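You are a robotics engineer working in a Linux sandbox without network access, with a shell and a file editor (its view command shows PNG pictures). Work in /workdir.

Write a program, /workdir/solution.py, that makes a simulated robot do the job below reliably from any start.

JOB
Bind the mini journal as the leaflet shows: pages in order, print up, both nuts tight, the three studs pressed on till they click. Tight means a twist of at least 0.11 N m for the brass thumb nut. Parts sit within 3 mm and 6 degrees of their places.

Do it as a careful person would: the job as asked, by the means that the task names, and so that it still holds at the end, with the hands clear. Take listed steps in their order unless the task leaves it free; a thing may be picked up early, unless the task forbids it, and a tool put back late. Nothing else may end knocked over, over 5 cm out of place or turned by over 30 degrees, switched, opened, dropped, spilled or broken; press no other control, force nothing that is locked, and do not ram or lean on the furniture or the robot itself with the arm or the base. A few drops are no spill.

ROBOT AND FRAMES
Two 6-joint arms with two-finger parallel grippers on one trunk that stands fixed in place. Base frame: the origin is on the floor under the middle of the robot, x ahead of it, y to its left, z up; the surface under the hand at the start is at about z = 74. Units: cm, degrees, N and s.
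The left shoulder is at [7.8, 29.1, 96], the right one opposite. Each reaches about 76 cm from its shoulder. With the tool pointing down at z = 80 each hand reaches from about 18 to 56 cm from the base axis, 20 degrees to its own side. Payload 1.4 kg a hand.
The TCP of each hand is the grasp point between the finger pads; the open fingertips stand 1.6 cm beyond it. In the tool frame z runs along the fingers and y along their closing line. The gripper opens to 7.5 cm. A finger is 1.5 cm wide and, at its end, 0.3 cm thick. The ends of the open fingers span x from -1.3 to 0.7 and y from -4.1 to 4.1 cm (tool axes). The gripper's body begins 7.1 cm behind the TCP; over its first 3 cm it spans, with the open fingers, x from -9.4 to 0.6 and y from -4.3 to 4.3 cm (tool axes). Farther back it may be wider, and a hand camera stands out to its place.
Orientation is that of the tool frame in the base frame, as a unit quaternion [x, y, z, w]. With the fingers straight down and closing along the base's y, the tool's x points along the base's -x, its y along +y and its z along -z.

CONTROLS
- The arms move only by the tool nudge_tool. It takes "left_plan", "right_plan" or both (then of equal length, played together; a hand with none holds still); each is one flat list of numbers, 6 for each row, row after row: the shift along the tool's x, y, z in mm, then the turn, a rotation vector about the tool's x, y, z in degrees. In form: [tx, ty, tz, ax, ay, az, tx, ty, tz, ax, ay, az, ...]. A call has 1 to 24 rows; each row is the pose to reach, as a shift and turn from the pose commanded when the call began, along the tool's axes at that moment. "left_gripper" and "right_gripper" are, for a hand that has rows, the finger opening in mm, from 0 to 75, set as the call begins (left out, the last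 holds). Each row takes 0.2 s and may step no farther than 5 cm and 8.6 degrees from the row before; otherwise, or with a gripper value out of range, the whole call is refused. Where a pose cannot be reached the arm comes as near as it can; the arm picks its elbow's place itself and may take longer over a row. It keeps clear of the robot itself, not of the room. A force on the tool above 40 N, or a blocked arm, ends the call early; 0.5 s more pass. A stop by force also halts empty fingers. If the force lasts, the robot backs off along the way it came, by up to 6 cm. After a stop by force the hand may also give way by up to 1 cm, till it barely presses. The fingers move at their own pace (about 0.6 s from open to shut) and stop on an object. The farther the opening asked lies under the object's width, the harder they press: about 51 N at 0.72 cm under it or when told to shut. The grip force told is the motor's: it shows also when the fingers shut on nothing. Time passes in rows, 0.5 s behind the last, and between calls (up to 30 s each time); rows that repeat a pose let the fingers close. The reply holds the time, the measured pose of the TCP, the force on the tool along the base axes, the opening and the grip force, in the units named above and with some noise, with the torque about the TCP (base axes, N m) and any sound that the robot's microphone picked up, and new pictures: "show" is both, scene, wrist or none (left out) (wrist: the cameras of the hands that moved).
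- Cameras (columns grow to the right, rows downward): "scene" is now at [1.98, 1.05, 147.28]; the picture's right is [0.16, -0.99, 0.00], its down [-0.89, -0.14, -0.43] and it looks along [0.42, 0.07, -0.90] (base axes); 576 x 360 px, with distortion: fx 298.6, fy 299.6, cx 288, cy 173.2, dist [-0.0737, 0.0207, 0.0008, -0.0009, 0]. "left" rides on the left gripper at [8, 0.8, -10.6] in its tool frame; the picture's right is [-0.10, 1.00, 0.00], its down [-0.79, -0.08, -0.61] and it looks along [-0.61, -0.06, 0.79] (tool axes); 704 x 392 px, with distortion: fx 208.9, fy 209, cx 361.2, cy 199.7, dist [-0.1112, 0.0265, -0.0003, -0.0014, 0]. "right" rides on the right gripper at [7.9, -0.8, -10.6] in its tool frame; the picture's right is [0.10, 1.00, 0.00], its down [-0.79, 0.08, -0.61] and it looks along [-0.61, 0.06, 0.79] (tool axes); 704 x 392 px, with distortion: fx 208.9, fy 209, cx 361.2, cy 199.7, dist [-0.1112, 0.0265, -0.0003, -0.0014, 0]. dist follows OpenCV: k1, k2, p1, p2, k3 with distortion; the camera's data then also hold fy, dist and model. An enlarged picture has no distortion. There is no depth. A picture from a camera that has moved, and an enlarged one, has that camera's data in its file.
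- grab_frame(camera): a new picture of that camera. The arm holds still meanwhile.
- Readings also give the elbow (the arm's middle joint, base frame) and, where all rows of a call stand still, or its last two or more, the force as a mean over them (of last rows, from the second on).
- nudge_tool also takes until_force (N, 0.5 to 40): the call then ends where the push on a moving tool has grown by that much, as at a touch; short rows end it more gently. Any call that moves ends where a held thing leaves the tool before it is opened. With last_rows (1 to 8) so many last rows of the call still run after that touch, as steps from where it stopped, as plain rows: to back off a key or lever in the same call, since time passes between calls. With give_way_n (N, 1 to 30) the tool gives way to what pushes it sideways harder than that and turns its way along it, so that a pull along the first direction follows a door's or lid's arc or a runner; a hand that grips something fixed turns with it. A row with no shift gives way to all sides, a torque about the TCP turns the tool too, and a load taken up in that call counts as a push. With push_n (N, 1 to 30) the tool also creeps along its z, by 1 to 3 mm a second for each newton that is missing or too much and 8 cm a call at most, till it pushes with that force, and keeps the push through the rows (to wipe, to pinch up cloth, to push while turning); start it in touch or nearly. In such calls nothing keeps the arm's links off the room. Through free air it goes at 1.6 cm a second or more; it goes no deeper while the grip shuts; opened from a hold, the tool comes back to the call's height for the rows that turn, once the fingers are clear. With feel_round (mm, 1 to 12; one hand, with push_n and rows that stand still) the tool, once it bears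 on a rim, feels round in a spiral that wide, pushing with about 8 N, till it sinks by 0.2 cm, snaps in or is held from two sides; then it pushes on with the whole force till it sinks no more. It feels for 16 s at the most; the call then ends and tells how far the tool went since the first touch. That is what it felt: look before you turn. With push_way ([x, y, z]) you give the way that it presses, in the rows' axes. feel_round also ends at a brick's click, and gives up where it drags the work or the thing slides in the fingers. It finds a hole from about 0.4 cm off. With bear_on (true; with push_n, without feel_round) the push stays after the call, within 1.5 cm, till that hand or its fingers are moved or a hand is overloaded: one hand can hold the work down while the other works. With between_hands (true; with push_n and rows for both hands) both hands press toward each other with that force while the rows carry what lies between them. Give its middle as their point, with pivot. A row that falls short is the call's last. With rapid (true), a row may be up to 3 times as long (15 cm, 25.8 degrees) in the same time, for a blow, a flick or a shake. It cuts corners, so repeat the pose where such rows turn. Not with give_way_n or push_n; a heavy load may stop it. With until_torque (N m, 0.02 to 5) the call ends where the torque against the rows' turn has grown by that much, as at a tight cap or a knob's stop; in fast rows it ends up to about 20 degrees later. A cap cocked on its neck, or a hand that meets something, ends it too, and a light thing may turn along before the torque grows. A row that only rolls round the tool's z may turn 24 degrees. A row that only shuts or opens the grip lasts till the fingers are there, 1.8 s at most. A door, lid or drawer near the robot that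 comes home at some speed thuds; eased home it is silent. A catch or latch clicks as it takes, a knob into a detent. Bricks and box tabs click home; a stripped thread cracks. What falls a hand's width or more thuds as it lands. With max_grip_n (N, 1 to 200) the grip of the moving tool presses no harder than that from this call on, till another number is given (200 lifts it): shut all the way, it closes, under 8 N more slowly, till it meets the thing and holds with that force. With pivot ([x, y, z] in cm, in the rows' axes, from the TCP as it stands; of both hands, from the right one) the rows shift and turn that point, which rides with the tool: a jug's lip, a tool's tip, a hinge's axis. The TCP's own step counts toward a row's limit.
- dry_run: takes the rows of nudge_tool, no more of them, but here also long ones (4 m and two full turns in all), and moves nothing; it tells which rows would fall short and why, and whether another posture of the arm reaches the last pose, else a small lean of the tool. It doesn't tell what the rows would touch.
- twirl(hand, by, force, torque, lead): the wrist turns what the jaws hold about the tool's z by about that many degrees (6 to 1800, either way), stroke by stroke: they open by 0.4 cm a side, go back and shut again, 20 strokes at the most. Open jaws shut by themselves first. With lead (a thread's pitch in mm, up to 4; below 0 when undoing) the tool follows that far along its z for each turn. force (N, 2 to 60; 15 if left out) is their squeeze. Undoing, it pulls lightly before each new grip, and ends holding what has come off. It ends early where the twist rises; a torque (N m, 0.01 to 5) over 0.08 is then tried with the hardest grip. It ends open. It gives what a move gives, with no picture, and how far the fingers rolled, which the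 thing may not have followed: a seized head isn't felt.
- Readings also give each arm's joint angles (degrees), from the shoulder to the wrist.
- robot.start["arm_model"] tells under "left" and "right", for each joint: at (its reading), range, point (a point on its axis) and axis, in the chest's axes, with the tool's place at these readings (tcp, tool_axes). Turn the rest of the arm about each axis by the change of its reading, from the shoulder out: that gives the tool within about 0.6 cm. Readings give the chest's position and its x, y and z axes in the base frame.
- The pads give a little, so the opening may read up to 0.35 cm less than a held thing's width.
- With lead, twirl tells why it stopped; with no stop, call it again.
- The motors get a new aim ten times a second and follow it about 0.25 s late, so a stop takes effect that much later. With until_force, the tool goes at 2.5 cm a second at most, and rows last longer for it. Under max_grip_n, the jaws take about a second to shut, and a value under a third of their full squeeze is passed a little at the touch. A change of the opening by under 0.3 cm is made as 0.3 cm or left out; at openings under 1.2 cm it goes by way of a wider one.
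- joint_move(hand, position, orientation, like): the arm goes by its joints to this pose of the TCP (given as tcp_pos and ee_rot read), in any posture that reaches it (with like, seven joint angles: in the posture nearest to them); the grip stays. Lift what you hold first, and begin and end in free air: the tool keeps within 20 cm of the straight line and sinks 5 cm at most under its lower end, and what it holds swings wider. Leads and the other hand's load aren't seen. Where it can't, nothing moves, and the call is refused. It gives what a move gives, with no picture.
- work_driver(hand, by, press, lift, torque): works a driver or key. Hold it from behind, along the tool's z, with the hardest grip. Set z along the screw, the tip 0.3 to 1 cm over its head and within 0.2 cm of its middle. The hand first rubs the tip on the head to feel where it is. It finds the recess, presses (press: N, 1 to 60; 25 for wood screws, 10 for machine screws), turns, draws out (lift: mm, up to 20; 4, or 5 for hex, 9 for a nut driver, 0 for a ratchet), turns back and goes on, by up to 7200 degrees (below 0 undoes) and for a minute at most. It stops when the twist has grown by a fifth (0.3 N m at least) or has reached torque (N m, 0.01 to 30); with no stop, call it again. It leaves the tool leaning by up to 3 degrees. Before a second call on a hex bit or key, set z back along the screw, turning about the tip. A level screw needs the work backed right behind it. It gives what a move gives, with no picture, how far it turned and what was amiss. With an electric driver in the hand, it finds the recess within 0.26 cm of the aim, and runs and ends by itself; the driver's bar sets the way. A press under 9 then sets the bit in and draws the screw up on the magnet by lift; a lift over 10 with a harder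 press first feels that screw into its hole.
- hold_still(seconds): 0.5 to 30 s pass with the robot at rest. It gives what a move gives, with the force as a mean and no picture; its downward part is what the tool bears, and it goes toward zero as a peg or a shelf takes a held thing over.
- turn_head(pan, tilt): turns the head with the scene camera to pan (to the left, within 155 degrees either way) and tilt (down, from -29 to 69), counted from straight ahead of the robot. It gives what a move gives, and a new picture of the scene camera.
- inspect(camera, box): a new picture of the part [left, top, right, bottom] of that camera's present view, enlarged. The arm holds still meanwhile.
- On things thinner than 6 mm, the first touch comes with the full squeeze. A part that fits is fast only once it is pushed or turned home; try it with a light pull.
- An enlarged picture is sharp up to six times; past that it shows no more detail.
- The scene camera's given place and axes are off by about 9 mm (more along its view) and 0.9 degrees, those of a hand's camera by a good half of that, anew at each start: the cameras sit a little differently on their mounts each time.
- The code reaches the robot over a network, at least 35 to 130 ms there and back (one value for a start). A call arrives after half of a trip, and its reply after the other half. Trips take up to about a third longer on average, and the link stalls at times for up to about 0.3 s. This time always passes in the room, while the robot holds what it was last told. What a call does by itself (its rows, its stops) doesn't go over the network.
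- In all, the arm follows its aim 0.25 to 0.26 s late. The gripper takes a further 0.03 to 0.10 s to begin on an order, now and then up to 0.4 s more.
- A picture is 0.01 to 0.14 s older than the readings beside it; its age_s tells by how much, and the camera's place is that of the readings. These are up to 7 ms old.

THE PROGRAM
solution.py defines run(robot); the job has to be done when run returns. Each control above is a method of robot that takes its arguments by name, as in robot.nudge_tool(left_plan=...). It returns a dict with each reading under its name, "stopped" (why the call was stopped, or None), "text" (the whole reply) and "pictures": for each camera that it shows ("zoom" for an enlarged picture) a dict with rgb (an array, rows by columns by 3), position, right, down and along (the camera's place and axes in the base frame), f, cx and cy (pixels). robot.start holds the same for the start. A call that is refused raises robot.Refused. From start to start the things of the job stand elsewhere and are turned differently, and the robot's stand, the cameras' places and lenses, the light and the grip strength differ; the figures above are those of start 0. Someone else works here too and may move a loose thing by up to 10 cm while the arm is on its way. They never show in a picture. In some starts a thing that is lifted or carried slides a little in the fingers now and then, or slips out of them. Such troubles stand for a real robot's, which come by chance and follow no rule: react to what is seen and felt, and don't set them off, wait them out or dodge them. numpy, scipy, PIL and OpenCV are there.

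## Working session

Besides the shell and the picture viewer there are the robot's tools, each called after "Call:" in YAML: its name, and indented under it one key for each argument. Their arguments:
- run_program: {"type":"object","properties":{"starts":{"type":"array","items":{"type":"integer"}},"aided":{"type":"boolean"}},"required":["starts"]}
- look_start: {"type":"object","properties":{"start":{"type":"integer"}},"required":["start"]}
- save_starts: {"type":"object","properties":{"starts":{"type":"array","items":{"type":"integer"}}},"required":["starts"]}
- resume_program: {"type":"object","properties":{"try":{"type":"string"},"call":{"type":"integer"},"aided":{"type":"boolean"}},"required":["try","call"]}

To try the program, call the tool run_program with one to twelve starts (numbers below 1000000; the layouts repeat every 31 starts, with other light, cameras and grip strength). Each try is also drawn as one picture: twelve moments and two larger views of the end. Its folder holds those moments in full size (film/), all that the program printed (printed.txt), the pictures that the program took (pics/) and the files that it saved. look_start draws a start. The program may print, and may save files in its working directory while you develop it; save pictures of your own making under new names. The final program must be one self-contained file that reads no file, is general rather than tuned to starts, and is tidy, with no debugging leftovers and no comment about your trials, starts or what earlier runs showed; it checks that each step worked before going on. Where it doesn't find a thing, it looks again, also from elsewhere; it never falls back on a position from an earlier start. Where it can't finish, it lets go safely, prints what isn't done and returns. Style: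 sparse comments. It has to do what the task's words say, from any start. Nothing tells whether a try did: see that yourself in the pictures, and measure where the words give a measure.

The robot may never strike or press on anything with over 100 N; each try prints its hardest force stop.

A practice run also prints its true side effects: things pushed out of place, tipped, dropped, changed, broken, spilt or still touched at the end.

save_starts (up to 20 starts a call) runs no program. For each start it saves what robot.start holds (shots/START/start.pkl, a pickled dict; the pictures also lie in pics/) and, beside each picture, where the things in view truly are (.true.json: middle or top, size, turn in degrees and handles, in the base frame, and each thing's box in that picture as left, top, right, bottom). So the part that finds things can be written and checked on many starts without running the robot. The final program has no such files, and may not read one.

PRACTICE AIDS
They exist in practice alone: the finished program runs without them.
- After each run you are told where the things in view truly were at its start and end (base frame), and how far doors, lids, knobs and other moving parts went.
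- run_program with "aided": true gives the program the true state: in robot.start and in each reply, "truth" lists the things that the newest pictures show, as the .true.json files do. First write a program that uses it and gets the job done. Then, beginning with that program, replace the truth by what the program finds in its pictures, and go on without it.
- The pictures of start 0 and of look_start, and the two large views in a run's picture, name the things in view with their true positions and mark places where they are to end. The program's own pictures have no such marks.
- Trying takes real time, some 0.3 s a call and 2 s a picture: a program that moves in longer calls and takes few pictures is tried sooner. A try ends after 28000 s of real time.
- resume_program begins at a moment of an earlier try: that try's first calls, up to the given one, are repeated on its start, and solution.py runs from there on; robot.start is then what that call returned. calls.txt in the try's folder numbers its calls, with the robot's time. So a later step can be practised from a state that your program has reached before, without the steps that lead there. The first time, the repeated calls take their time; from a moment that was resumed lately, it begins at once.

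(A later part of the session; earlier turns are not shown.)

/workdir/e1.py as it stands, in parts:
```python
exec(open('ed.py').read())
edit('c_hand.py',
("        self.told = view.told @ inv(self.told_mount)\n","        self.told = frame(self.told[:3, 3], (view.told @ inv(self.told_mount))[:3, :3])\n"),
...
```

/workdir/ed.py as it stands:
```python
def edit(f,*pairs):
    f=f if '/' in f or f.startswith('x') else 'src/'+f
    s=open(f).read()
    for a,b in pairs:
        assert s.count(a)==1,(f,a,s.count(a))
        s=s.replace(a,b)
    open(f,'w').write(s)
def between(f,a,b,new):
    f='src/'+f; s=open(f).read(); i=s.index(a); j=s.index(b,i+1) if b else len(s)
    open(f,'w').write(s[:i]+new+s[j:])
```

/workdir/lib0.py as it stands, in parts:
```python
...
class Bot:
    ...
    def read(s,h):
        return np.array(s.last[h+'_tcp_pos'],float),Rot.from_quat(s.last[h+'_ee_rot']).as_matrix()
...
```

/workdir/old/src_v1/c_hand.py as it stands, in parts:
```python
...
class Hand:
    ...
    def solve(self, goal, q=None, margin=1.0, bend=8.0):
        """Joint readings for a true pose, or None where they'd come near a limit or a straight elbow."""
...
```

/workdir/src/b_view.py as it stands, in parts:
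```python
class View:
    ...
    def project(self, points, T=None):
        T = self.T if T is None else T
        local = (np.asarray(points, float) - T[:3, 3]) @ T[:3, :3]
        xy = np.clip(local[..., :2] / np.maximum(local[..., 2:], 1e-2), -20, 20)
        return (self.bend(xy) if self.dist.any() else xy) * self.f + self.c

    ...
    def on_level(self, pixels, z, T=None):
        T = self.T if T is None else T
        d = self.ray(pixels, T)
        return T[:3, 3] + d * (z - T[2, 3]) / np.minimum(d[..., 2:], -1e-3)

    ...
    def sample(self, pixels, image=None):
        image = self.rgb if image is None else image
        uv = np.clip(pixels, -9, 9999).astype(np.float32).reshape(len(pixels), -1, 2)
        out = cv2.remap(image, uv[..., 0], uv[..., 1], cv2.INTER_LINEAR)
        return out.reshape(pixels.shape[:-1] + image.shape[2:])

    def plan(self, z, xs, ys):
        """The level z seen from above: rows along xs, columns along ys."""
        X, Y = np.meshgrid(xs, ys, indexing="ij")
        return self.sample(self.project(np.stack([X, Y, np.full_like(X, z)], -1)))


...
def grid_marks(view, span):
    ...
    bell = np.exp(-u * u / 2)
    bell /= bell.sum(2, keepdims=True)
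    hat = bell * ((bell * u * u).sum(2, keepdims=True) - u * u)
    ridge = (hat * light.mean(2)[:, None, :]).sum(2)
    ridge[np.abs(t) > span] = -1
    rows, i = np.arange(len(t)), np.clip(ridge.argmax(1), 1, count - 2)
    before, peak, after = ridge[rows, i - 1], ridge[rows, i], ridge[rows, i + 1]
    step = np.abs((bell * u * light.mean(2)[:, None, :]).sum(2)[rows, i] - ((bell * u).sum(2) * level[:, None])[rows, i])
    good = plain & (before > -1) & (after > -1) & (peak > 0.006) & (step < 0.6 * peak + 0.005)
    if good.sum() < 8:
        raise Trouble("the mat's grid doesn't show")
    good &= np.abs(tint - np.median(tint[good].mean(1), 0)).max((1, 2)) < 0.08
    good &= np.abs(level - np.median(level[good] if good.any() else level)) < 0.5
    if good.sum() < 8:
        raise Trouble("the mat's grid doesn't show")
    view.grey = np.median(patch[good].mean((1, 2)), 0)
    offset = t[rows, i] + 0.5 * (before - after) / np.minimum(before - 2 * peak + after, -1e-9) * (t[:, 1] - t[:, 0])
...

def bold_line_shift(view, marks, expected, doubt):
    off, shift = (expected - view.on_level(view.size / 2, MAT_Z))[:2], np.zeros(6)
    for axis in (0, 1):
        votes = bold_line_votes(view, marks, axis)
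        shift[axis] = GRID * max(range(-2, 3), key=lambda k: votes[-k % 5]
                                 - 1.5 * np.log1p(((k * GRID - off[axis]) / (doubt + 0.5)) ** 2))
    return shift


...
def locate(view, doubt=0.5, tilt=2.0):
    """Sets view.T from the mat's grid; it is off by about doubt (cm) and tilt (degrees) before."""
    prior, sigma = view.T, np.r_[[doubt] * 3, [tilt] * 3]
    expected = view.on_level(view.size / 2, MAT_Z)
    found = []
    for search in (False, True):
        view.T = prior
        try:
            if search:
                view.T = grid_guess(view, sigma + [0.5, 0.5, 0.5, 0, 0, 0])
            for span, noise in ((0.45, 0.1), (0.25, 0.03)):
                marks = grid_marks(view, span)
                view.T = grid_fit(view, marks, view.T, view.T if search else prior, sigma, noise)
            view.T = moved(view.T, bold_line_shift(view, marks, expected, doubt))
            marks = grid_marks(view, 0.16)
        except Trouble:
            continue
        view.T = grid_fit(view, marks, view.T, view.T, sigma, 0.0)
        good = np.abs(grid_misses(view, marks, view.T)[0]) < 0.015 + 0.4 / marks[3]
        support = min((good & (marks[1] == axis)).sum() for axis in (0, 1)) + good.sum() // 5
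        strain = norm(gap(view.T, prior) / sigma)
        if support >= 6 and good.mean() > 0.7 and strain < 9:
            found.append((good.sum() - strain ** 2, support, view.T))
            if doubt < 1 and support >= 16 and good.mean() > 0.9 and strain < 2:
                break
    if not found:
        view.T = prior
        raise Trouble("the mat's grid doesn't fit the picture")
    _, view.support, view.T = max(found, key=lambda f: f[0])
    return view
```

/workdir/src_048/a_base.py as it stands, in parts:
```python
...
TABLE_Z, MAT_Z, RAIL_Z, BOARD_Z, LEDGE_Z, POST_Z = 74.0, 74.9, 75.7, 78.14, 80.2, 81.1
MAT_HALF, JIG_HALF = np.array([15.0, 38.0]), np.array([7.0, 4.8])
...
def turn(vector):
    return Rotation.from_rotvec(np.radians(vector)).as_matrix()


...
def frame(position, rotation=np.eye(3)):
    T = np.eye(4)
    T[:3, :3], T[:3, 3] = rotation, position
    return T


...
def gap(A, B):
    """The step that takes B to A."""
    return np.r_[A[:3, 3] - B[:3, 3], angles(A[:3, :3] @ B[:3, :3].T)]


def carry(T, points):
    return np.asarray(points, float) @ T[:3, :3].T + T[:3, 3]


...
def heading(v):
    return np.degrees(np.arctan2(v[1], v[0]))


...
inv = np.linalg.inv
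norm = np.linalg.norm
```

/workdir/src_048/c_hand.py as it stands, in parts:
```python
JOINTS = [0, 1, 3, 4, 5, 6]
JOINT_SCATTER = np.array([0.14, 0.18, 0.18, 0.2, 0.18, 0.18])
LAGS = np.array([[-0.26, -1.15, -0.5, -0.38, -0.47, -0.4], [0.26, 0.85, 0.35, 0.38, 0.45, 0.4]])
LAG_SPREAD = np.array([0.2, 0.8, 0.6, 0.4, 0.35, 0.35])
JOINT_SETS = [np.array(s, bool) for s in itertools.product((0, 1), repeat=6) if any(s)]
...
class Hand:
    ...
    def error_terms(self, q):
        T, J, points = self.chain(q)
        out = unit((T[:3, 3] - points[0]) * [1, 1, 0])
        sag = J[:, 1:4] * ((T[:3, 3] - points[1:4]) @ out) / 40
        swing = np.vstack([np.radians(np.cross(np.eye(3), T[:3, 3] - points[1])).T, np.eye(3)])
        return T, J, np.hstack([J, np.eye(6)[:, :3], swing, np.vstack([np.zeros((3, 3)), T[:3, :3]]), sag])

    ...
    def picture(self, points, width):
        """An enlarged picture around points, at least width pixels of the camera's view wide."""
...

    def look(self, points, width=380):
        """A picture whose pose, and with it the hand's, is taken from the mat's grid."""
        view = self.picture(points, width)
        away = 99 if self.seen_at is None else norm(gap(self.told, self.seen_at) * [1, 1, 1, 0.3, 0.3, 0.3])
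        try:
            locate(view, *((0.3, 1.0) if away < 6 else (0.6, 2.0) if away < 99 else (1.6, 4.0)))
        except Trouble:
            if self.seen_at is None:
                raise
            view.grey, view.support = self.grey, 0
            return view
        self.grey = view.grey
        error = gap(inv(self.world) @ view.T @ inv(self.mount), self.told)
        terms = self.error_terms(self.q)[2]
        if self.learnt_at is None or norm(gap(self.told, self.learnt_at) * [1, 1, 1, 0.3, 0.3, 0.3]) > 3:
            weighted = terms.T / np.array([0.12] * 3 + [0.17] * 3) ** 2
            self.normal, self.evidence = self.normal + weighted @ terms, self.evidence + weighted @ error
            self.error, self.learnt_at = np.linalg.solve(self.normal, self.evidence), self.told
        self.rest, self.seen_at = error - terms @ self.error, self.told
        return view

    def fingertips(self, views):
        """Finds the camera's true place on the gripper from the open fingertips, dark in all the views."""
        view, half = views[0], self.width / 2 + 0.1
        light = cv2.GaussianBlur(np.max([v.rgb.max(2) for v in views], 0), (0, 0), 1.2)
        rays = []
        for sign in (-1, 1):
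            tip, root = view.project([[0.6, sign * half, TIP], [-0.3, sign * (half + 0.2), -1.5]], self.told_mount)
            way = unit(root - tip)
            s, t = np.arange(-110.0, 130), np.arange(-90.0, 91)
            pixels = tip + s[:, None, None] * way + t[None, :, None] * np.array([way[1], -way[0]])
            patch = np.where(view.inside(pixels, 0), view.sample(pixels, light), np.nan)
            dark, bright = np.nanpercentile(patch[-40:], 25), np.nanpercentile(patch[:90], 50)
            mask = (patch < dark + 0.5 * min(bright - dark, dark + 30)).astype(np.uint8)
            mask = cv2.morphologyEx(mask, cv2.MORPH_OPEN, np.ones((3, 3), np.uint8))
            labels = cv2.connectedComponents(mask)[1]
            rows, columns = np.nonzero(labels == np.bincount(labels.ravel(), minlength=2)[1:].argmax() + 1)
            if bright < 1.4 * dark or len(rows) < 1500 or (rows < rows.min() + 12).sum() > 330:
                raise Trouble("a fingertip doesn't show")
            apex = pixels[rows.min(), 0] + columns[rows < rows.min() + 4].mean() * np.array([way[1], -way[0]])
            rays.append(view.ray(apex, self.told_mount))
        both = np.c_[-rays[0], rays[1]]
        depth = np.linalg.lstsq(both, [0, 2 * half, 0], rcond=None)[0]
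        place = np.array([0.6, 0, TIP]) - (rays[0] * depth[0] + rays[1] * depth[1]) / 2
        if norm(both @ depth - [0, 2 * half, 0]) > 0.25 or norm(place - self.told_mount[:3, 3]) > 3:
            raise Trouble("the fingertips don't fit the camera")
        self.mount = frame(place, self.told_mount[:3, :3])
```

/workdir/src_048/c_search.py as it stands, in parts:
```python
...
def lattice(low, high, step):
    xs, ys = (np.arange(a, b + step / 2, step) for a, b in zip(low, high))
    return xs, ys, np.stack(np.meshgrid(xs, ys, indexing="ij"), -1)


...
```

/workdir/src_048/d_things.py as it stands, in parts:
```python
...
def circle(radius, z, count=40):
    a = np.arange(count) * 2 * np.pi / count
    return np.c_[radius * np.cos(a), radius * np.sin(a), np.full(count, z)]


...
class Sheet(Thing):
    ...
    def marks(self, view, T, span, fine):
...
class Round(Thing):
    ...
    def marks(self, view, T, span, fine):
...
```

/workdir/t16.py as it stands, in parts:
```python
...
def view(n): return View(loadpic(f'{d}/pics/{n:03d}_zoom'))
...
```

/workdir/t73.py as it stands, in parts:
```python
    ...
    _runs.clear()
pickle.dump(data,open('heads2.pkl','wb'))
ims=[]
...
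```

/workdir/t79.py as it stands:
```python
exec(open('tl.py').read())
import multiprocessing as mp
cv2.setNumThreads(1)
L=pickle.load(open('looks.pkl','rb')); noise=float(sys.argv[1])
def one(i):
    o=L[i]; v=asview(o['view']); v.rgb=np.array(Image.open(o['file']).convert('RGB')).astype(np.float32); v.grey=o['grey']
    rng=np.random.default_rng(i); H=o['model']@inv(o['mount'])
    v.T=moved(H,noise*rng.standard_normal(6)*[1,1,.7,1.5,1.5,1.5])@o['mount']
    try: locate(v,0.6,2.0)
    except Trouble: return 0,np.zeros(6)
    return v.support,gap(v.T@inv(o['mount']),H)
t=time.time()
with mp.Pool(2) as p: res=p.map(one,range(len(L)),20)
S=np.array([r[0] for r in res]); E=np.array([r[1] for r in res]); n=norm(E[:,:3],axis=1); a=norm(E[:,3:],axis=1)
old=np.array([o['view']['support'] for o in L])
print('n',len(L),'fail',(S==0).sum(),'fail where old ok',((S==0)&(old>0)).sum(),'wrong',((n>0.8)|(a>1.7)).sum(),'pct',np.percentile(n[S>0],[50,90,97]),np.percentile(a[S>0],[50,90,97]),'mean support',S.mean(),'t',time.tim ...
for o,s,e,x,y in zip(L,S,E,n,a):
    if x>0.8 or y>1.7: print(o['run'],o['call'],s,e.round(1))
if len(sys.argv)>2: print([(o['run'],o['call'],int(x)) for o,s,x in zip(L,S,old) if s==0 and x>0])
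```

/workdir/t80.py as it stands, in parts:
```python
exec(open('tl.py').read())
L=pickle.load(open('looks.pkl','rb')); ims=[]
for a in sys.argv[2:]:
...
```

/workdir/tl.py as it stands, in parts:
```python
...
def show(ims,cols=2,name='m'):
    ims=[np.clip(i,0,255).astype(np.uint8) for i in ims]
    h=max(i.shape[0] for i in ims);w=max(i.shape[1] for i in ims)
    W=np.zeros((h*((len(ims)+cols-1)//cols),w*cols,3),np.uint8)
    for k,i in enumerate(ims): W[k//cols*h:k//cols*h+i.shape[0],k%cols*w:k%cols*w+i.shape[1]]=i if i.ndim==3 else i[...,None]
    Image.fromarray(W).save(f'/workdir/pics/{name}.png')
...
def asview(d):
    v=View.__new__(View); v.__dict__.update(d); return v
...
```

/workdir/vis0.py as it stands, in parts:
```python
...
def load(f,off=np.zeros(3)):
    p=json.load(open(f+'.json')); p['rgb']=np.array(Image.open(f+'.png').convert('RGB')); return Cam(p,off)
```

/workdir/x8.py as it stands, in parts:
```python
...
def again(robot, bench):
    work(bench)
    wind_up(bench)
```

View /workdir/pics/m.png

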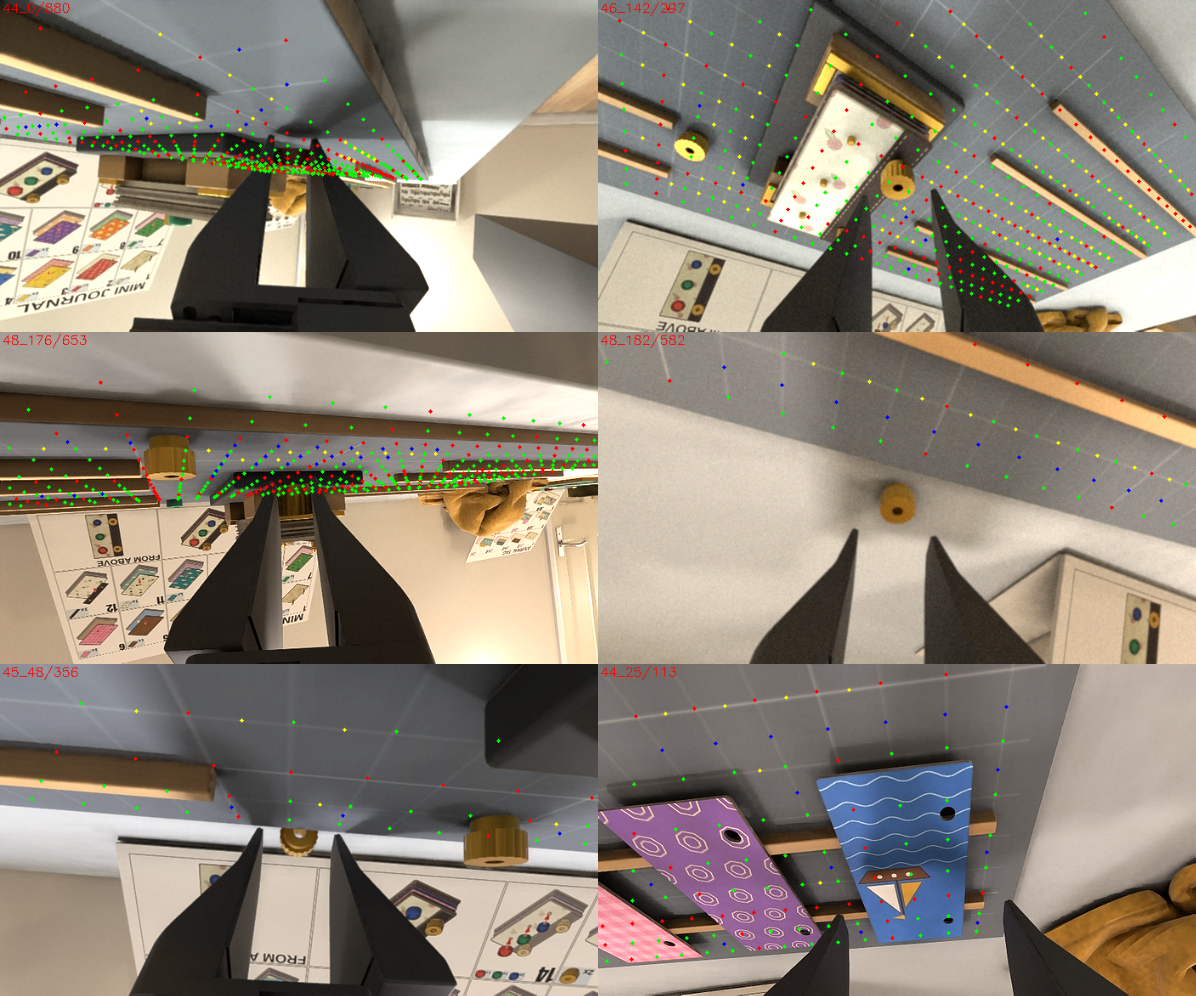

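```bash
cd /workdir && python3 - <<'E'
exec(open('ed.py').read())
edit('src/b_view.py',
("(step < 0.6 * peak + 0.005)","(step < 0.6 * peak + 0.014)"),
("""def bold_line_shift(view, marks, expected, doubt):
    off, shift = (expected - view.on_level(view.size / 2, MAT_Z))[:2], np.zeros(6)
""","""def bold_line_shift(view, marks, prior, doubt):
    off, shift = (prior - view.T) @ [0, 0, 1.2 * (prior[2, 3] - MAT_Z), 1], np.zeros(6)
"""),
("    expected = view.on_level(view.size / 2, MAT_Z)\n",""),
("bold_line_shift(view, marks, expected, doubt))","bold_line_shift(view, marks, prior, doubt))"),
("""        support = min((good & (marks[1] == axis)).sum() for axis in (0, 1)) + good.sum() // 5
        strain = norm(gap(view.T, prior) / sigma)
        if support >= 6 and good.mean() > 0.7 and strain < 9:
            found.append((good.sum() - strain ** 2, support, view.T))
            if doubt < 1 and support >= 16 and""","""        support = min((good & (marks[1] == axis)).sum() for axis in (0, 1))
        strain = norm(gap(view.T, prior) / sigma)
        if support + good.sum() / 5 >= 6 and good.mean() > 0.7 and strain < 9:
            found.append((good.sum() - strain ** 2, max(support, 5), view.T))
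            if doubt < 1 and support >= 12 and"""))
E
OMP_NUM_THREADS=1 OPENBLAS_NUM_THREADS=1 python3 t79.py 0.25 v; OMP_NUM_THREADS=1 OPENBLAS_NUM_THREADS=1 python3 t79.py 0.5 v
```

```text
n 379 fail 36 fail where old ok 10 wrong 2 pct [0.07 0.16 0.3 ] [0.12 0.26 0.43] mean support 31.66754617414248 t 20.638170957565308
45_61 851 6 [ 1.   0.2 -0.2  0.3 -0.5 -0.3]
48_157 934 37 [-1.6  0.6 -1.3  0.7  2.4  0.1]
[('44_10', 874, 5), ('44_25', 113, 10), ('45_37', 763, 9), ('45_39', 464, 10), ('45_48', 356, 12), ('45_48', 647, 10), ('45_56', 372, 8), ('48_162', 492, 7), ('48_182', 582, 15), ('48_183', 570, 9)]
n 379 fail 56 fail where old ok 26 wrong 6 pct [0.08 0.17 0.35] [0.12 0.26 0.51] mean support 30.662269129287598 t 26.138720273971558
44_0 69 16 [-0.  -1.9 -0.  -0.2  0.1  0.1]
44_10 26 30 [-0. -2.  0.  0. -0.  0.]
45_39 51 8 [-1.9  0.   0.  -0.   0.  -0. ]
48_157 934 35 [-1.6  0.6 -1.3  0.7  2.3  0.1]
48_157 960 5 [ 1.6 -0.1  0.1 -0.1 -1.1 -0.1]
48_162 888 6 [ 0.9 -1.2 -1.  -1.8  0.7 -1.6]
[('44_0', 423, 8), ('44_0', 669, 7), ('44_10', 794, 7), ('44_10', 874, 5), ('44_25', 113, 10), ('44_25', 122, 8), ('45_37', 109, 10), ('45_37', 763, 9), ('45_39', 464, 10), ('45_39', 469, 9), ('45_44', 70, 12), ('45_48', 356, 12), ('45_48', 647, 10), ('45_56', 372, 8), ('46_125', 671, 10), ('46_133', 74, 5), ('46_151', 67, 13), ('48_157', 938, 10), ('48_157', 949, 12), ('48_162', 492, 7), ('48_176', 515, 7), ('48_179', 72, 5), ('48_181', 80, 6), ('48_181', 592, 12), ('48_182', 582, 15), ('48_183', 570, 9)]
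```

```bash
cd /workdir && sed -e 's/^L=pickle/import re; src=open("src\/b_view.py").read().replace("        if support + good.sum()","        print(search,support,good.sum(),len(good),strain,gap(view.T,prior))\\n        if support + good.sum()").replace("        except Trouble:\\n            continue","        except Trouble as e:\\n            print(search,e); continue"); exec(src)\nL=pickle/' t80.py > t81.py && python3 t81.py 0.25 48_182/582 45_48/356 44_25/113 45_39/464 45_48/647 48_183/570 45_37/763 45_61/851
```

```text
48_182/582 prior off [ 0.41 -0.1   0.02  0.27 -0.05 -0.01]
False 2 11 12 0.6502163201968605 [ 0.12  0.16 -0.02  0.09 -0.06 -1.11]
True 3 12 15 0.9591622507666164 [ 0.29  0.18  0.06  0.05  0.83 -1.29]
the mat's grid doesn't fit the picture
[array([0., 0., 0., 0., 0.]), array([ 0.29, -0.17, -0.13, -0.35, -0.35])]
45_48/356 prior off [-0.42 -0.58 -0.06 -0.18 -0.64  0.6 ]
False the mat's grid doesn't show
True the mat's grid doesn't show
the mat's grid doesn't fit the picture
[array([0., 0., 0., 0., 0.]), array([0., 0., 0., 0., 0.])]
44_25/113 prior off [-0.42 -0.8   0.3   0.59  0.5  -0.16]
False the mat's grid doesn't show
True the mat's grid doesn't show
the mat's grid doesn't fit the picture
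[array([ 0.  , -0.35,  0.  ,  0.  ,  0.  ]), array([ 0.45, -0.35, -0.7 , -0.95, -0.45])]
45_39/464 prior off [ 0.06  0.03  0.1  -0.01 -0.49 -0.  ]
False the mat's grid doesn't show
True the mat's grid doesn't show
the mat's grid doesn't fit the picture
the mat's grid doesn't show
45_48/647 prior off [-0.01  0.12 -0.22 -0.06  0.42 -0.48]
False the mat's grid doesn't show
True the mat's grid doesn't show
the mat's grid doesn't fit the picture
[array([0.19, 0.  , 0.  , 0.  , 0.  ]), array([ 0.45,  0.  , -0.09, -0.35, -0.35])]
48_183/570 prior off [ 0.59 -0.12 -0.09 -0.27 -0.36  0.51]
False 0 13 13 0.5572703263960725 [ 0.11  0.24 -0.07  0.26  0.14 -0.58]
True 0 12 12 0.5547413961902763 [ 0.08  0.25 -0.05  0.2   0.08 -0.61]
the mat's grid doesn't fit the picture
[array([0., 0., 0., 0., 0.]), array([ 0.9 , -0.7 , -0.35, -1.05, -0.58])]
45_37/763 prior off [ 0.33 -0.28 -0.15 -0.35 -0.04  0.14]
False the mat's grid doesn't show
True the mat's grid doesn't show
the mat's grid doesn't fit the picture
[array([0., 0., 0., 0., 0.]), array([ 0.9 , -0.93, -0.32, -0.7 , -1.05])]
45_61/851 prior off [ 0.37  0.34  0.24 -0.1  -0.44 -0.3 ]
False 7 16 16 0.9277494382314768 [-0.19 -0.21 -0.45  0.42  0.36  0.14]
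True 6 18 18 1.1709446422886485 [ 0.5  -0.2  -0.43  0.41 -0.06  0.05]
[array([0., 0., 0., 0., 0.]), array([ 0.6 , -0.35, -0.7 , -1.05, -1.16])]
```

```bash
cd /workdir && sed -e 's/^L=pickle/import re; src=open("src\/b_view.py").read().replace("    if good.sum() < 8:","    print(span,len(good),plain.sum(),(plain\&(before > -1) \& (after > -1) \& (peak > 0.006)).sum(),good.sum(),view.grey)\\n    if good.sum() < 8:"); exec(src)\nL=pickle/' t80.py > t81.py && python3 t81.py 0.25 45_48/356 44_25/113 45_39/464 45_48/647 45_37/763 | head -70
```

```text
45_48/356 prior off [-0.42 -0.58 -0.06 -0.18 -0.64  0.6 ]
0.45 69 16 6 4 [128.71 132.18 138.19]
1.0 69 7 4 4 [128.71 132.18 138.19]
the mat's grid doesn't fit the picture
0.2 67 17 11 11 [128.71 132.18 138.19]
0.2 67 17 11 8 [128.71 132.18 138.19]
[array([0., 0., 0., 0., 0.]), array([0., 0., 0., 0., 0.])]
44_25/113 prior off [-0.42 -0.8   0.3   0.59  0.5  -0.16]
0.45 174 21 7 6 [90.   86.01 84.09]
1.0 174 7 7 7 [90.   86.01 84.09]
the mat's grid doesn't fit the picture
0.2 162 26 24 23 [90.   86.01 84.09]
0.2 162 26 24 22 [90.   86.01 84.09]
[array([ 0.  , -0.35,  0.  ,  0.  ,  0.  ]), array([ 0.45, -0.35, -0.7 , -0.95, -0.45])]
45_39/464 prior off [ 0.06  0.03  0.1  -0.01 -0.49 -0.  ]
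0.45 74 12 2 1 [141.7  143.   147.34]
1.0 74 8 8 7 [141.7  143.   147.34]
the mat's grid doesn't fit the picture
0.2 72 15 7 7 [141.7  143.   147.34]
the mat's grid doesn't show
45_48/647 prior off [-0.01  0.12 -0.22 -0.06  0.42 -0.48]
0.45 92 23 5 2 [113.35 115.31 121.14]
1.0 92 16 6 5 [113.35 115.31 121.14]
the mat's grid doesn't fit the picture
0.2 100 31 20 19 [113.35 115.31 121.14]
0.2 100 31 20 19 [113.35 115.31 121.14]
[array([0.19, 0.  , 0.  , 0.  , 0.  ]), array([ 0.45,  0.  , -0.09, -0.35, -0.35])]
45_37/763 prior off [ 0.33 -0.28 -0.15 -0.35 -0.04  0.14]
0.45 47 23 11 11 [104.47 102.19  95.6 ]
0.45 47 23 11 6 [104.47 102.19  95.6 ]
1.0 47 14 12 8 [104.47 102.19  95.6 ]
1.0 47 14 12 6 [104.47 102.19  95.6 ]
the mat's grid doesn't fit the picture
0.2 52 27 19 19 [104.47 102.19  95.6 ]
0.2 52 27 19 19 [104.47 102.19  95.6 ]
[array([0., 0., 0., 0., 0.]), array([ 0.9 , -0.93, -0.32, -0.7 , -1.05])]
```

View /workdir/pics/m.png

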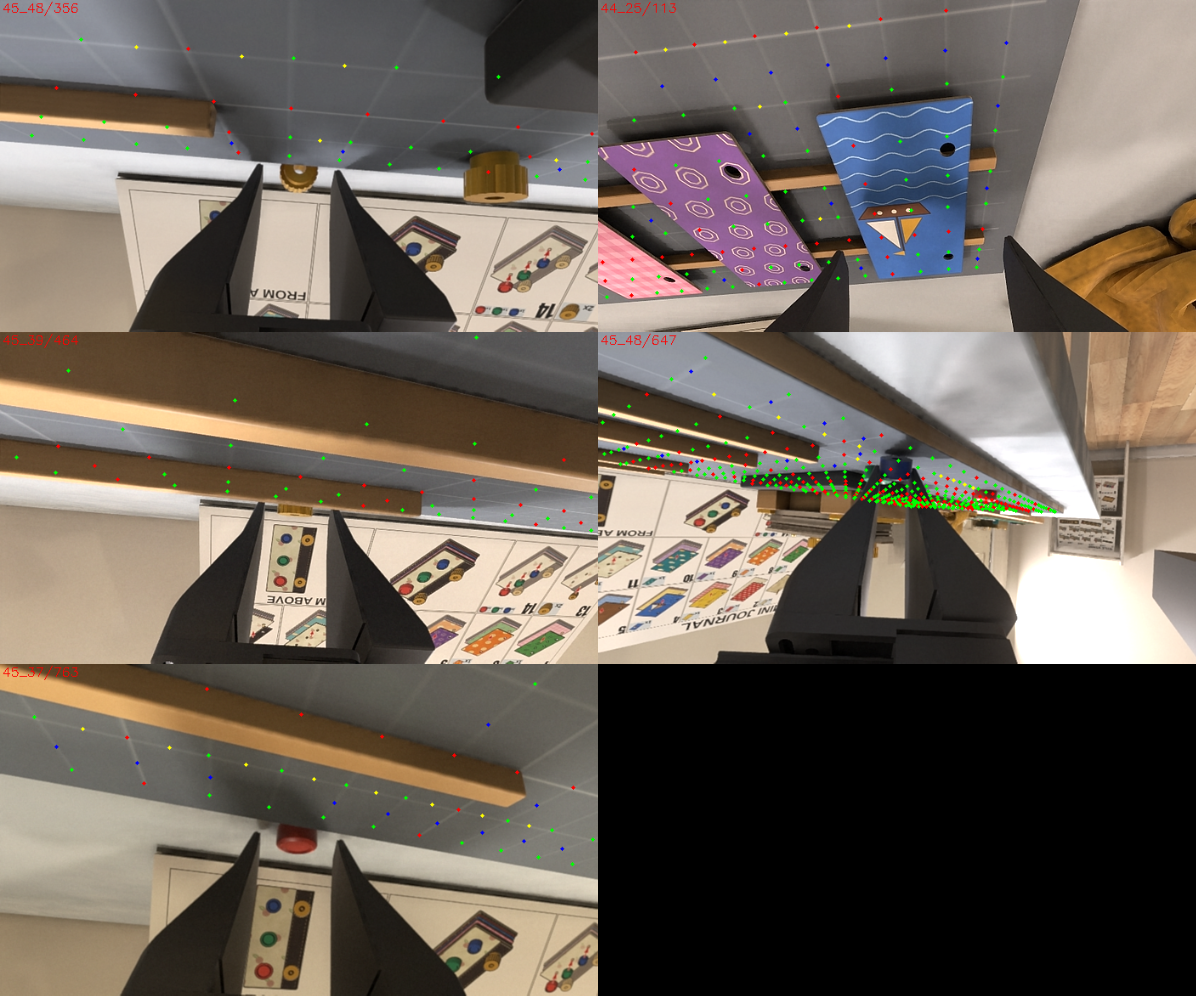

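```bash
cd /workdir && sed -i 's/if good.sum() < 8:/if good.sum() < 4:/' src/b_view.py && OMP_NUM_THREADS=1 OPENBLAS_NUM_THREADS=1 python3 t79.py 0.25 v; OMP_NUM_THREADS=1 OPENBLAS_NUM_THREADS=1 python3 t79.py 0.5
```

```text
n 379 fail 28 fail where old ok 4 wrong 2 pct [0.07 0.16 0.29] [0.12 0.26 0.43] mean support 31.854881266490764 t 23.423887729644775
45_61 851 6 [ 1.   0.2 -0.2  0.3 -0.5 -0.3]
48_157 934 37 [-1.6  0.6 -1.3  0.7  2.4  0.1]
[('44_10', 874, 5), ('48_162', 492, 7), ('48_182', 582, 15), ('48_183', 570, 9)]
n 379 fail 36 fail where old ok 12 wrong 9 pct [0.08 0.18 0.44] [0.12 0.28 0.54] mean support 31.010554089709764 t 29.67958950996399
44_0 69 16 [-0.  -1.9 -0.  -0.2  0.1  0.1]
44_10 26 30 [-0. -2.  0.  0. -0.  0.]
44_25 113 14 [-0.1 -2.   0.  -0.1 -0.   0.1]
45_39 51 8 [-1.9  0.   0.  -0.   0.  -0. ]
45_48 72 5 [-1.  0. -0.  0.  0.  0.]
48_157 934 35 [-1.6  0.6 -1.3  0.7  2.3  0.1]
48_157 960 5 [ 1.6 -0.1  0.1 -0.1 -1.1 -0.1]
48_162 492 7 [-0.8  0.2 -0.1 -0.2  0.7 -0.1]
48_162 888 5 [ 0.7  0.7 -0.9 -1.3 -0.1 -0.3]
```

```bash
cd /workdir && cat src/i_sheets.py | grep -n "others\|ground(" ; grep -n "ground(" src/*.py; python3 - <<'E'
exec(open('ed.py').read())
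between('c_hand.py','    def look(self, points, width=380):','    def fingertips(self, views):','''    def look(self, points, width=380):
        """A picture whose pose, and with it the hand's, is taken from the mat's grid. A surprising one is taken again."""
        for _ in range(2):
            view = self.picture(points, width)
            away = 99 if self.seen_at is None else norm(gap(self.told, self.seen_at) * [1, 1, 1, 0.3, 0.3, 0.3])
            try:
                locate(view, *((0.3, 1.0) if away < 6 else (0.6, 2.0) if away < 99 else (1.6, 4.0)))
            except Trouble:
                if self.seen_at is None:
                    raise
                view.grey, view.support = self.grey, 0
                return view
            if self.seen_at is None or norm(gap(view.T @ inv(self.mount), self.pose) * [1, 1, 1, 0.5, 0.5, 0.5]) < 1.0:
                break
        self.grey = view.grey
        self.learn(gap(inv(self.world) @ view.T @ inv(self.mount), self.told))
        return view

    def learn(self, error):
        """Takes in how far the tool is off its reading here. What goes against all that is known counts less."""
        terms = self.error_terms(self.q)[2]
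        if self.learnt_at is None or norm(gap(self.told, self.learnt_at) * [1, 1, 1, 0.3, 0.3, 0.3]) > 3:
            news = error - terms @ self.error
            surprise = news @ np.linalg.solve(terms @ np.linalg.solve(self.normal, terms.T) + np.diag(LOOK_SCATTER ** 2), news)
            weighted = terms.T / LOOK_SCATTER ** 2 / max(surprise / 20, 1)
            self.normal, self.evidence = self.normal + weighted @ terms, self.evidence + weighted @ error
            self.error, self.learnt_at = np.linalg.solve(self.normal, self.evidence), self.told
        self.rest, self.seen_at = error - terms @ self.error, self.told

''')
edit('src/c_hand.py',("JOINT_SCATTER = np.array([0.14, 0.18, 0.18, 0.2, 0.18, 0.18])\n","JOINT_SCATTER = np.array([0.14, 0.18, 0.18, 0.2, 0.18, 0.18])\nLOOK_SCATTER = np.array([0.12] * 3 + [0.17] * 3)\n"))
E
cat ed.py; grep -n "def look" -A3 src/c_hand.py; grep -n "def fingertips" src/c_hand.py
cat > t82.py <<'E'
exec(open('tl.py').read())
def find_leaflet(view):
    xs, ys, spots = lattice([10, -48], [40, 48], 0.25)
    light = np.log(view.plan(TABLE_Z, xs, ys).mean(-1) + 5)
    dark = cv2.morphologyEx(light, cv2.MORPH_BLACKHAT, np.ones((7, 7), np.uint8))
    dark = np.clip((dark - 0.03) / 0.08, 0, 1) * (spots[..., 0] > MAT_HALF[0] + 0.7)
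    near, best, pose = lattice([-10, -27], [10, 27], 0.25)[2], -np.inf, None
    for yaw in range(-16, 17):
        x, y = np.moveaxis(near @ turn([0, 0, yaw])[:2, :2], -1, 0)
        foot, face = ((np.abs(y) < 21) & (x > -0.3) & (x < depth) for depth in (0.3, 6))
        around = (np.abs(y) < 25) & (x > -2) & (x < 3) & ((x < -0.5) | (np.abs(y) > 21.7 + x / 4))
        score = cv2.filter2D(dark, -1, foot / foot.sum() + face / face.sum() - 2.5 * around / around.sum(), borderType=cv2.BORDER_CONSTANT)
        i, j = np.unravel_index(score.argmax(), score.shape)
        if score[i, j] > best:
            best, pose = score[i, j], frame([xs[i], ys[j], TABLE_Z], turn([0, 0, yaw]))
    return best, pose, dark
ims=[]
xs,ys,_=lattice([12,-46],[34,46],0.25)
for run,vs in pickle.load(open('heads2.pkl','rb')):
    v=asview(vs[3]); v.rgb=v.rgb.astype(np.float32); t=time.time(); s,T,dark=find_leaflet(v)
    print(run,round(s,2),T[:2,3],round(heading(T[:3,0])),end=' | ')
    im=np.ascontiguousarray(v.plan(TABLE_Z,xs,ys)[::-1,::-1]); cv2.putText(im,run,(2,14),0,.4,(255,0,0))
    for p in carry(T,[[0,y,0] for y in (-21,-10,0,10,21)]): cv2.circle(im,(int((46-p[1])*4),int((34-p[0])*4)),2,(0,0,255),-1)
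    for p in carry(T,[[h*.47,y,h*.88] for y in (-21,21) for h in (3,6,9)]):
        p=v.on_level(v.project(p),TABLE_Z); cv2.circle(im,(int((46-p[1])*4),int((34-p[0])*4)),1,(255,0,0),-1)
    ims.append(im)
show(ims,3); print(time.time()-t)
E
python3 t82.py
```

```text
9:    spots, others = np.c_[spots, np.full(len(spots), 0.2)], bench.others(sheet)
12:    return [T for T in places if (ground(carry(T, sheet.shell * [0.5, 1, 1])) == RAIL_Z).all()
13:            and max(other.top_at(carry(T, spots)).max() for other in others) == 0]
19:    return [other for other in bench.others(sheet) if isinstance(other, Sheet) and other not in bench.done
25:    best, others = (np.inf, None, None), bench.others(sheet)
31:        room = headroom(carry(source @ pinch(lean, 0, -sheet.thickness, shift), fingers), others)
36:            if bend > 25 and total < best[0] and headroom(carry(source @ grip, hand.body), others) > 0.3:
65:    sheet.T, sheet.refuted = sheet.size_up(views, place, bench.others(sheet)), ()
76:    room = headroom(carry(flat, sheet.underside), bench.others(sheet), margin=0)
src/g_room.py:3:def ground(points, margin=0.12):
src/g_room.py:19:    return np.max([ground(points, margin)] + [thing.top_at(points, margin) for thing in near], 0)
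src/i_sheets.py:12:    return [T for T in places if (ground(carry(T, sheet.shell * [0.5, 1, 1])) == RAIL_Z).all()
def edit(f,*pairs):
    f=f if '/' in f or f.startswith('x') else 'src/'+f
    s=open(f).read()
    for a,b in pairs:
        assert s.count(a)==1,(f,a,s.count(a))
        s=s.replace(a,b)
    open(f,'w').write(s)
def between(f,a,b,new):
    f='src/'+f; s=open(f).read(); i=s.index(a); j=s.index(b,i+1) if b else len(s)
    open(f,'w').write(s[:i]+new+s[j:])
279:    def look(self, points, width=380):
280-        """A picture whose pose, and with it the hand's, is taken from the mat's grid. A surprising one is taken again."""
281-        for _ in range(2):
282-            view = self.picture(points, width)
308:    def fingertips(self, views):
44_0 1.23 [24.5  -0.25] 15 | 44_10 1.2 [23.    4.25] 6 | 44_25 1.23 [22.5 -0.5] 6 | 44_4 0.7 [19. -5.] 1 | 44_6 1.1 [20.5  -0.25] 3 | 44_8 1.04 [23.  3.] 5 | 45_37 1.1 [20.5  -0.75] 3 | 45_39 1.26 [23.    3.25] 5 | 45_44 1.05 [23.5  -7.25] -5 | 45_48 1.26 [22.5   1.75] 1 | 45_56 1.16 [22.5  0. ] 6 | 45_61 0.97 [22.25  2.5 ] -1 | 46_125 0.92 [19.75 -5.75] -3 | 46_127 1.23 [21.75  3.75] -4 | 46_129 1.25 [22.25 -8.75] 13 | 46_133 0.94 [23.25  0.75] 0 | 46_136 1.02 [20.  11.5] -1 | 46_142 1.01 [21.  7.] -1 | 46_147 1.09 [ 22.5  -10.25] -4 | 46_151 1.03 [20.5  12.75] -6 | 48_157 1.12 [22.    6.25] -4 | 48_162 1.14 [22.   -0.75] 6 | 48_166 0.93 [23.25  7.75] -10 | 48_169 1.06 [23.75  4.  ] -7 | 48_170 0.83 [24.25  1.  ] -2 | 48_171 1.16 [23.  -6.5] 5 | 48_174 0.97 [22.75  7.25] -4 | 48_176 1.11 [19.25 -5.  ] 0 | 48_179 0.86 [20.75  0.75] -1 | 48_181 1.24 [ 21.   -10.25] 6 | 48_182 1.11 [20.25 10.75] -6 | 48_183 1.13 [23.5   7.75] -11 | 0.7098872661590576
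```

View /workdir/pics/m.png

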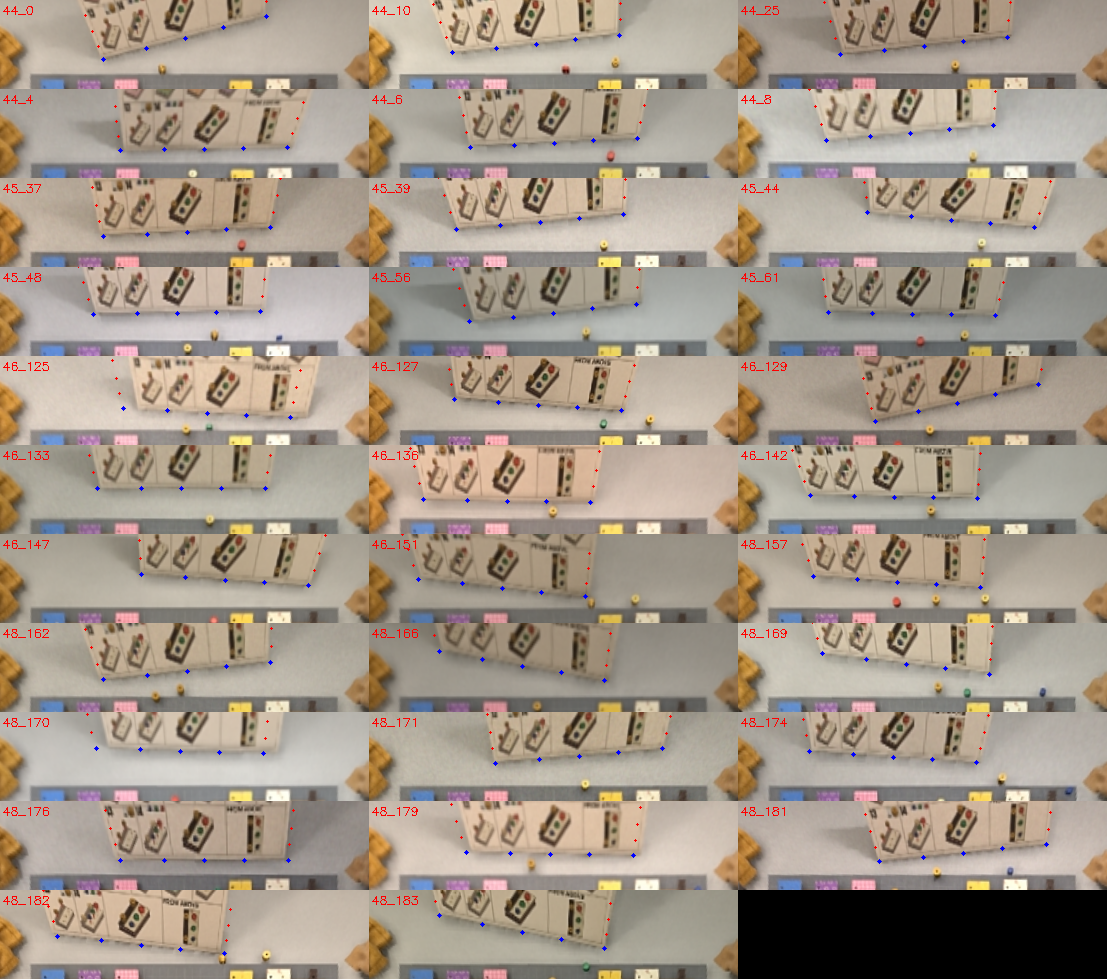

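```bash
cd /workdir && cat >> src/c_search.py <<'E'


class Leaflet:
    """It stands behind the mat and leans back. Its frame lies in the middle of its foot, x pointing behind it."""

    half, rise = 21.0, np.array([0.47, 0, 0.88])
    shell = np.array([half, 30])

    def __init__(self, view):
        xs, ys, spots = lattice([10, -48], [40, 48], 0.25)
        light = np.log(view.plan(TABLE_Z, xs, ys).mean(-1) + 5)
        dark = cv2.morphologyEx(light, cv2.MORPH_BLACKHAT, np.ones((7, 7), np.uint8))
        dark = np.clip((dark - 0.03) / 0.08, 0, 1) * (spots[..., 0] > MAT_HALF[0] + 0.7)
        near, best = lattice([-10, -27], [10, 27], 0.25)[2], -np.inf
        for yaw in range(-18, 19):
            x, y = np.moveaxis(near @ turn([0, 0, yaw])[:2, :2], -1, 0)
            foot, face = ((np.abs(y) < self.half) & (x > -0.3) & (x < depth) for depth in (0.3, 6))
            around = (np.abs(y) < self.half + 4) & (x > -2) & (x < 3) & ((x < -0.5) | (np.abs(y) > self.half + 0.7 + x / 4))
            score = cv2.filter2D(dark, -1, foot / foot.sum() + face / face.sum() - 2.5 * around / around.sum(), borderType=cv2.BORDER_CONSTANT)
            i, j = np.unravel_index(score.argmax(), score.shape)
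            if score[i, j] > best:
                best, self.T = score[i, j], frame([xs[i], ys[j], TABLE_Z], turn([0, 0, yaw]))
        self.T = max((self.T @ frame([0, y, 0]) for y in np.arange(-5, 5.1, 0.25)), key=lambda T: self.sides_show(view, T))

    def sides_show(self, view, T):
        """How well its two sides at that pose part plain table from the card and its frame."""
        across = np.outer([-1, 1], self.half + np.array([-0.9, -0.3, 0.4, 1.0, 1.6]))[..., None] * [0, 1, 0]
        seen = np.log(view.sample(view.project(carry(T, across[:, :, None] + np.outer(range(1, 13), self.rise)))) + 5)
        steps = np.minimum(norm(np.median(np.diff(seen, axis=1), axis=2), axis=2), 0.15)
        return (steps @ [0.5, 1, -1, -1]).sum()

    def top_at(self, points, margin=0.0, ramp=99.0):
        x, y, _ = carry(inv(self.T), points).T
        height = np.minimum((x + margin) * self.rise[2] / self.rise[0], 28) - ramp * np.maximum(np.abs(y) - self.half - margin, 0)
        return (TABLE_Z + height) * (height > 0)
E
cat > t82.py <<'E'
exec(open('tl.py').read())
ims=[]
xs,ys,_=lattice([12,-46],[34,46],0.25)
for run,vs in pickle.load(open('heads2.pkl','rb')):
    v=asview(vs[3]); v.rgb=v.rgb.astype(np.float32); t=time.time(); T=Leaflet(v).T
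    print(run,T[:2,3],round(heading(T[:3,0])),end=' | ')
    im=np.ascontiguousarray(v.plan(TABLE_Z,xs,ys)[::-1,::-1]); cv2.putText(im,run,(2,14),0,.4,(255,0,0))
    for p in carry(T,[[0,y,0] for y in (-21,-10,0,10,21)]): cv2.circle(im,(int((46-p[1])*4),int((34-p[0])*4)),2,(0,0,255),-1)
    for p in carry(T,[[h*.47,y,h*.88] for y in (-21,21) for h in (3,6,9)]):
        p=v.on_level(v.project(p),TABLE_Z); cv2.circle(im,(int((46-p[1])*4),int((34-p[0])*4)),1,(255,0,0),-1)
    ims.append(im)
show(ims,3); print(time.time()-t)
E
python3 t82.py
```

```text
44_0 [24.37  0.23] 15 | 44_10 [22.92  5.  ] 6 | 44_25 [22.58 -1.25] 6 | 44_4 [19.02 -6.  ] 1 | 44_6 [20.5  -0.25] 3 | 44_8 [23.  3.] 5 | 45_37 [20.47 -0.25] 3 | 45_39 [23.02  3.  ] 5 | 45_44 [23.43 -8.  ] -5 | 45_48 [22.51  1.  ] 1 | 45_56 [22.63 -1.24] 6 | 45_61 [22.25  2.5 ] -1 | 46_125 [19.55 -9.49] -3 | 46_127 [21.72  3.25] -4 | 46_129 [22.14 -8.26] 13 | 46_133 [23.25  0.  ] 0 | 46_136 [19.99 11.  ] -1 | 46_142 [21.01  7.5 ] -1 | 46_147 [ 22.52 -10.  ] -4 | 46_151 [20.4  11.76] -6 | 48_157 [21.98  6.  ] -4 | 48_162 [21.92 -0.  ] 6 | 48_166 [24.03 12.18] -10 | 48_169 [23.78  4.25] -7 | 48_170 [24.14 -2.25] -2 | 48_171 [22.98 -6.25] 5 | 48_174 [22.7  6.5] -4 | 48_176 [19.25 -4.  ] 0 | 48_179 [20.72 -0.75] -1 | 48_181 [ 21.   -10.25] 6 | 48_182 [20.35 11.74] -6 | 48_183 [23.5   7.75] -11 | 0.705787181854248
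```

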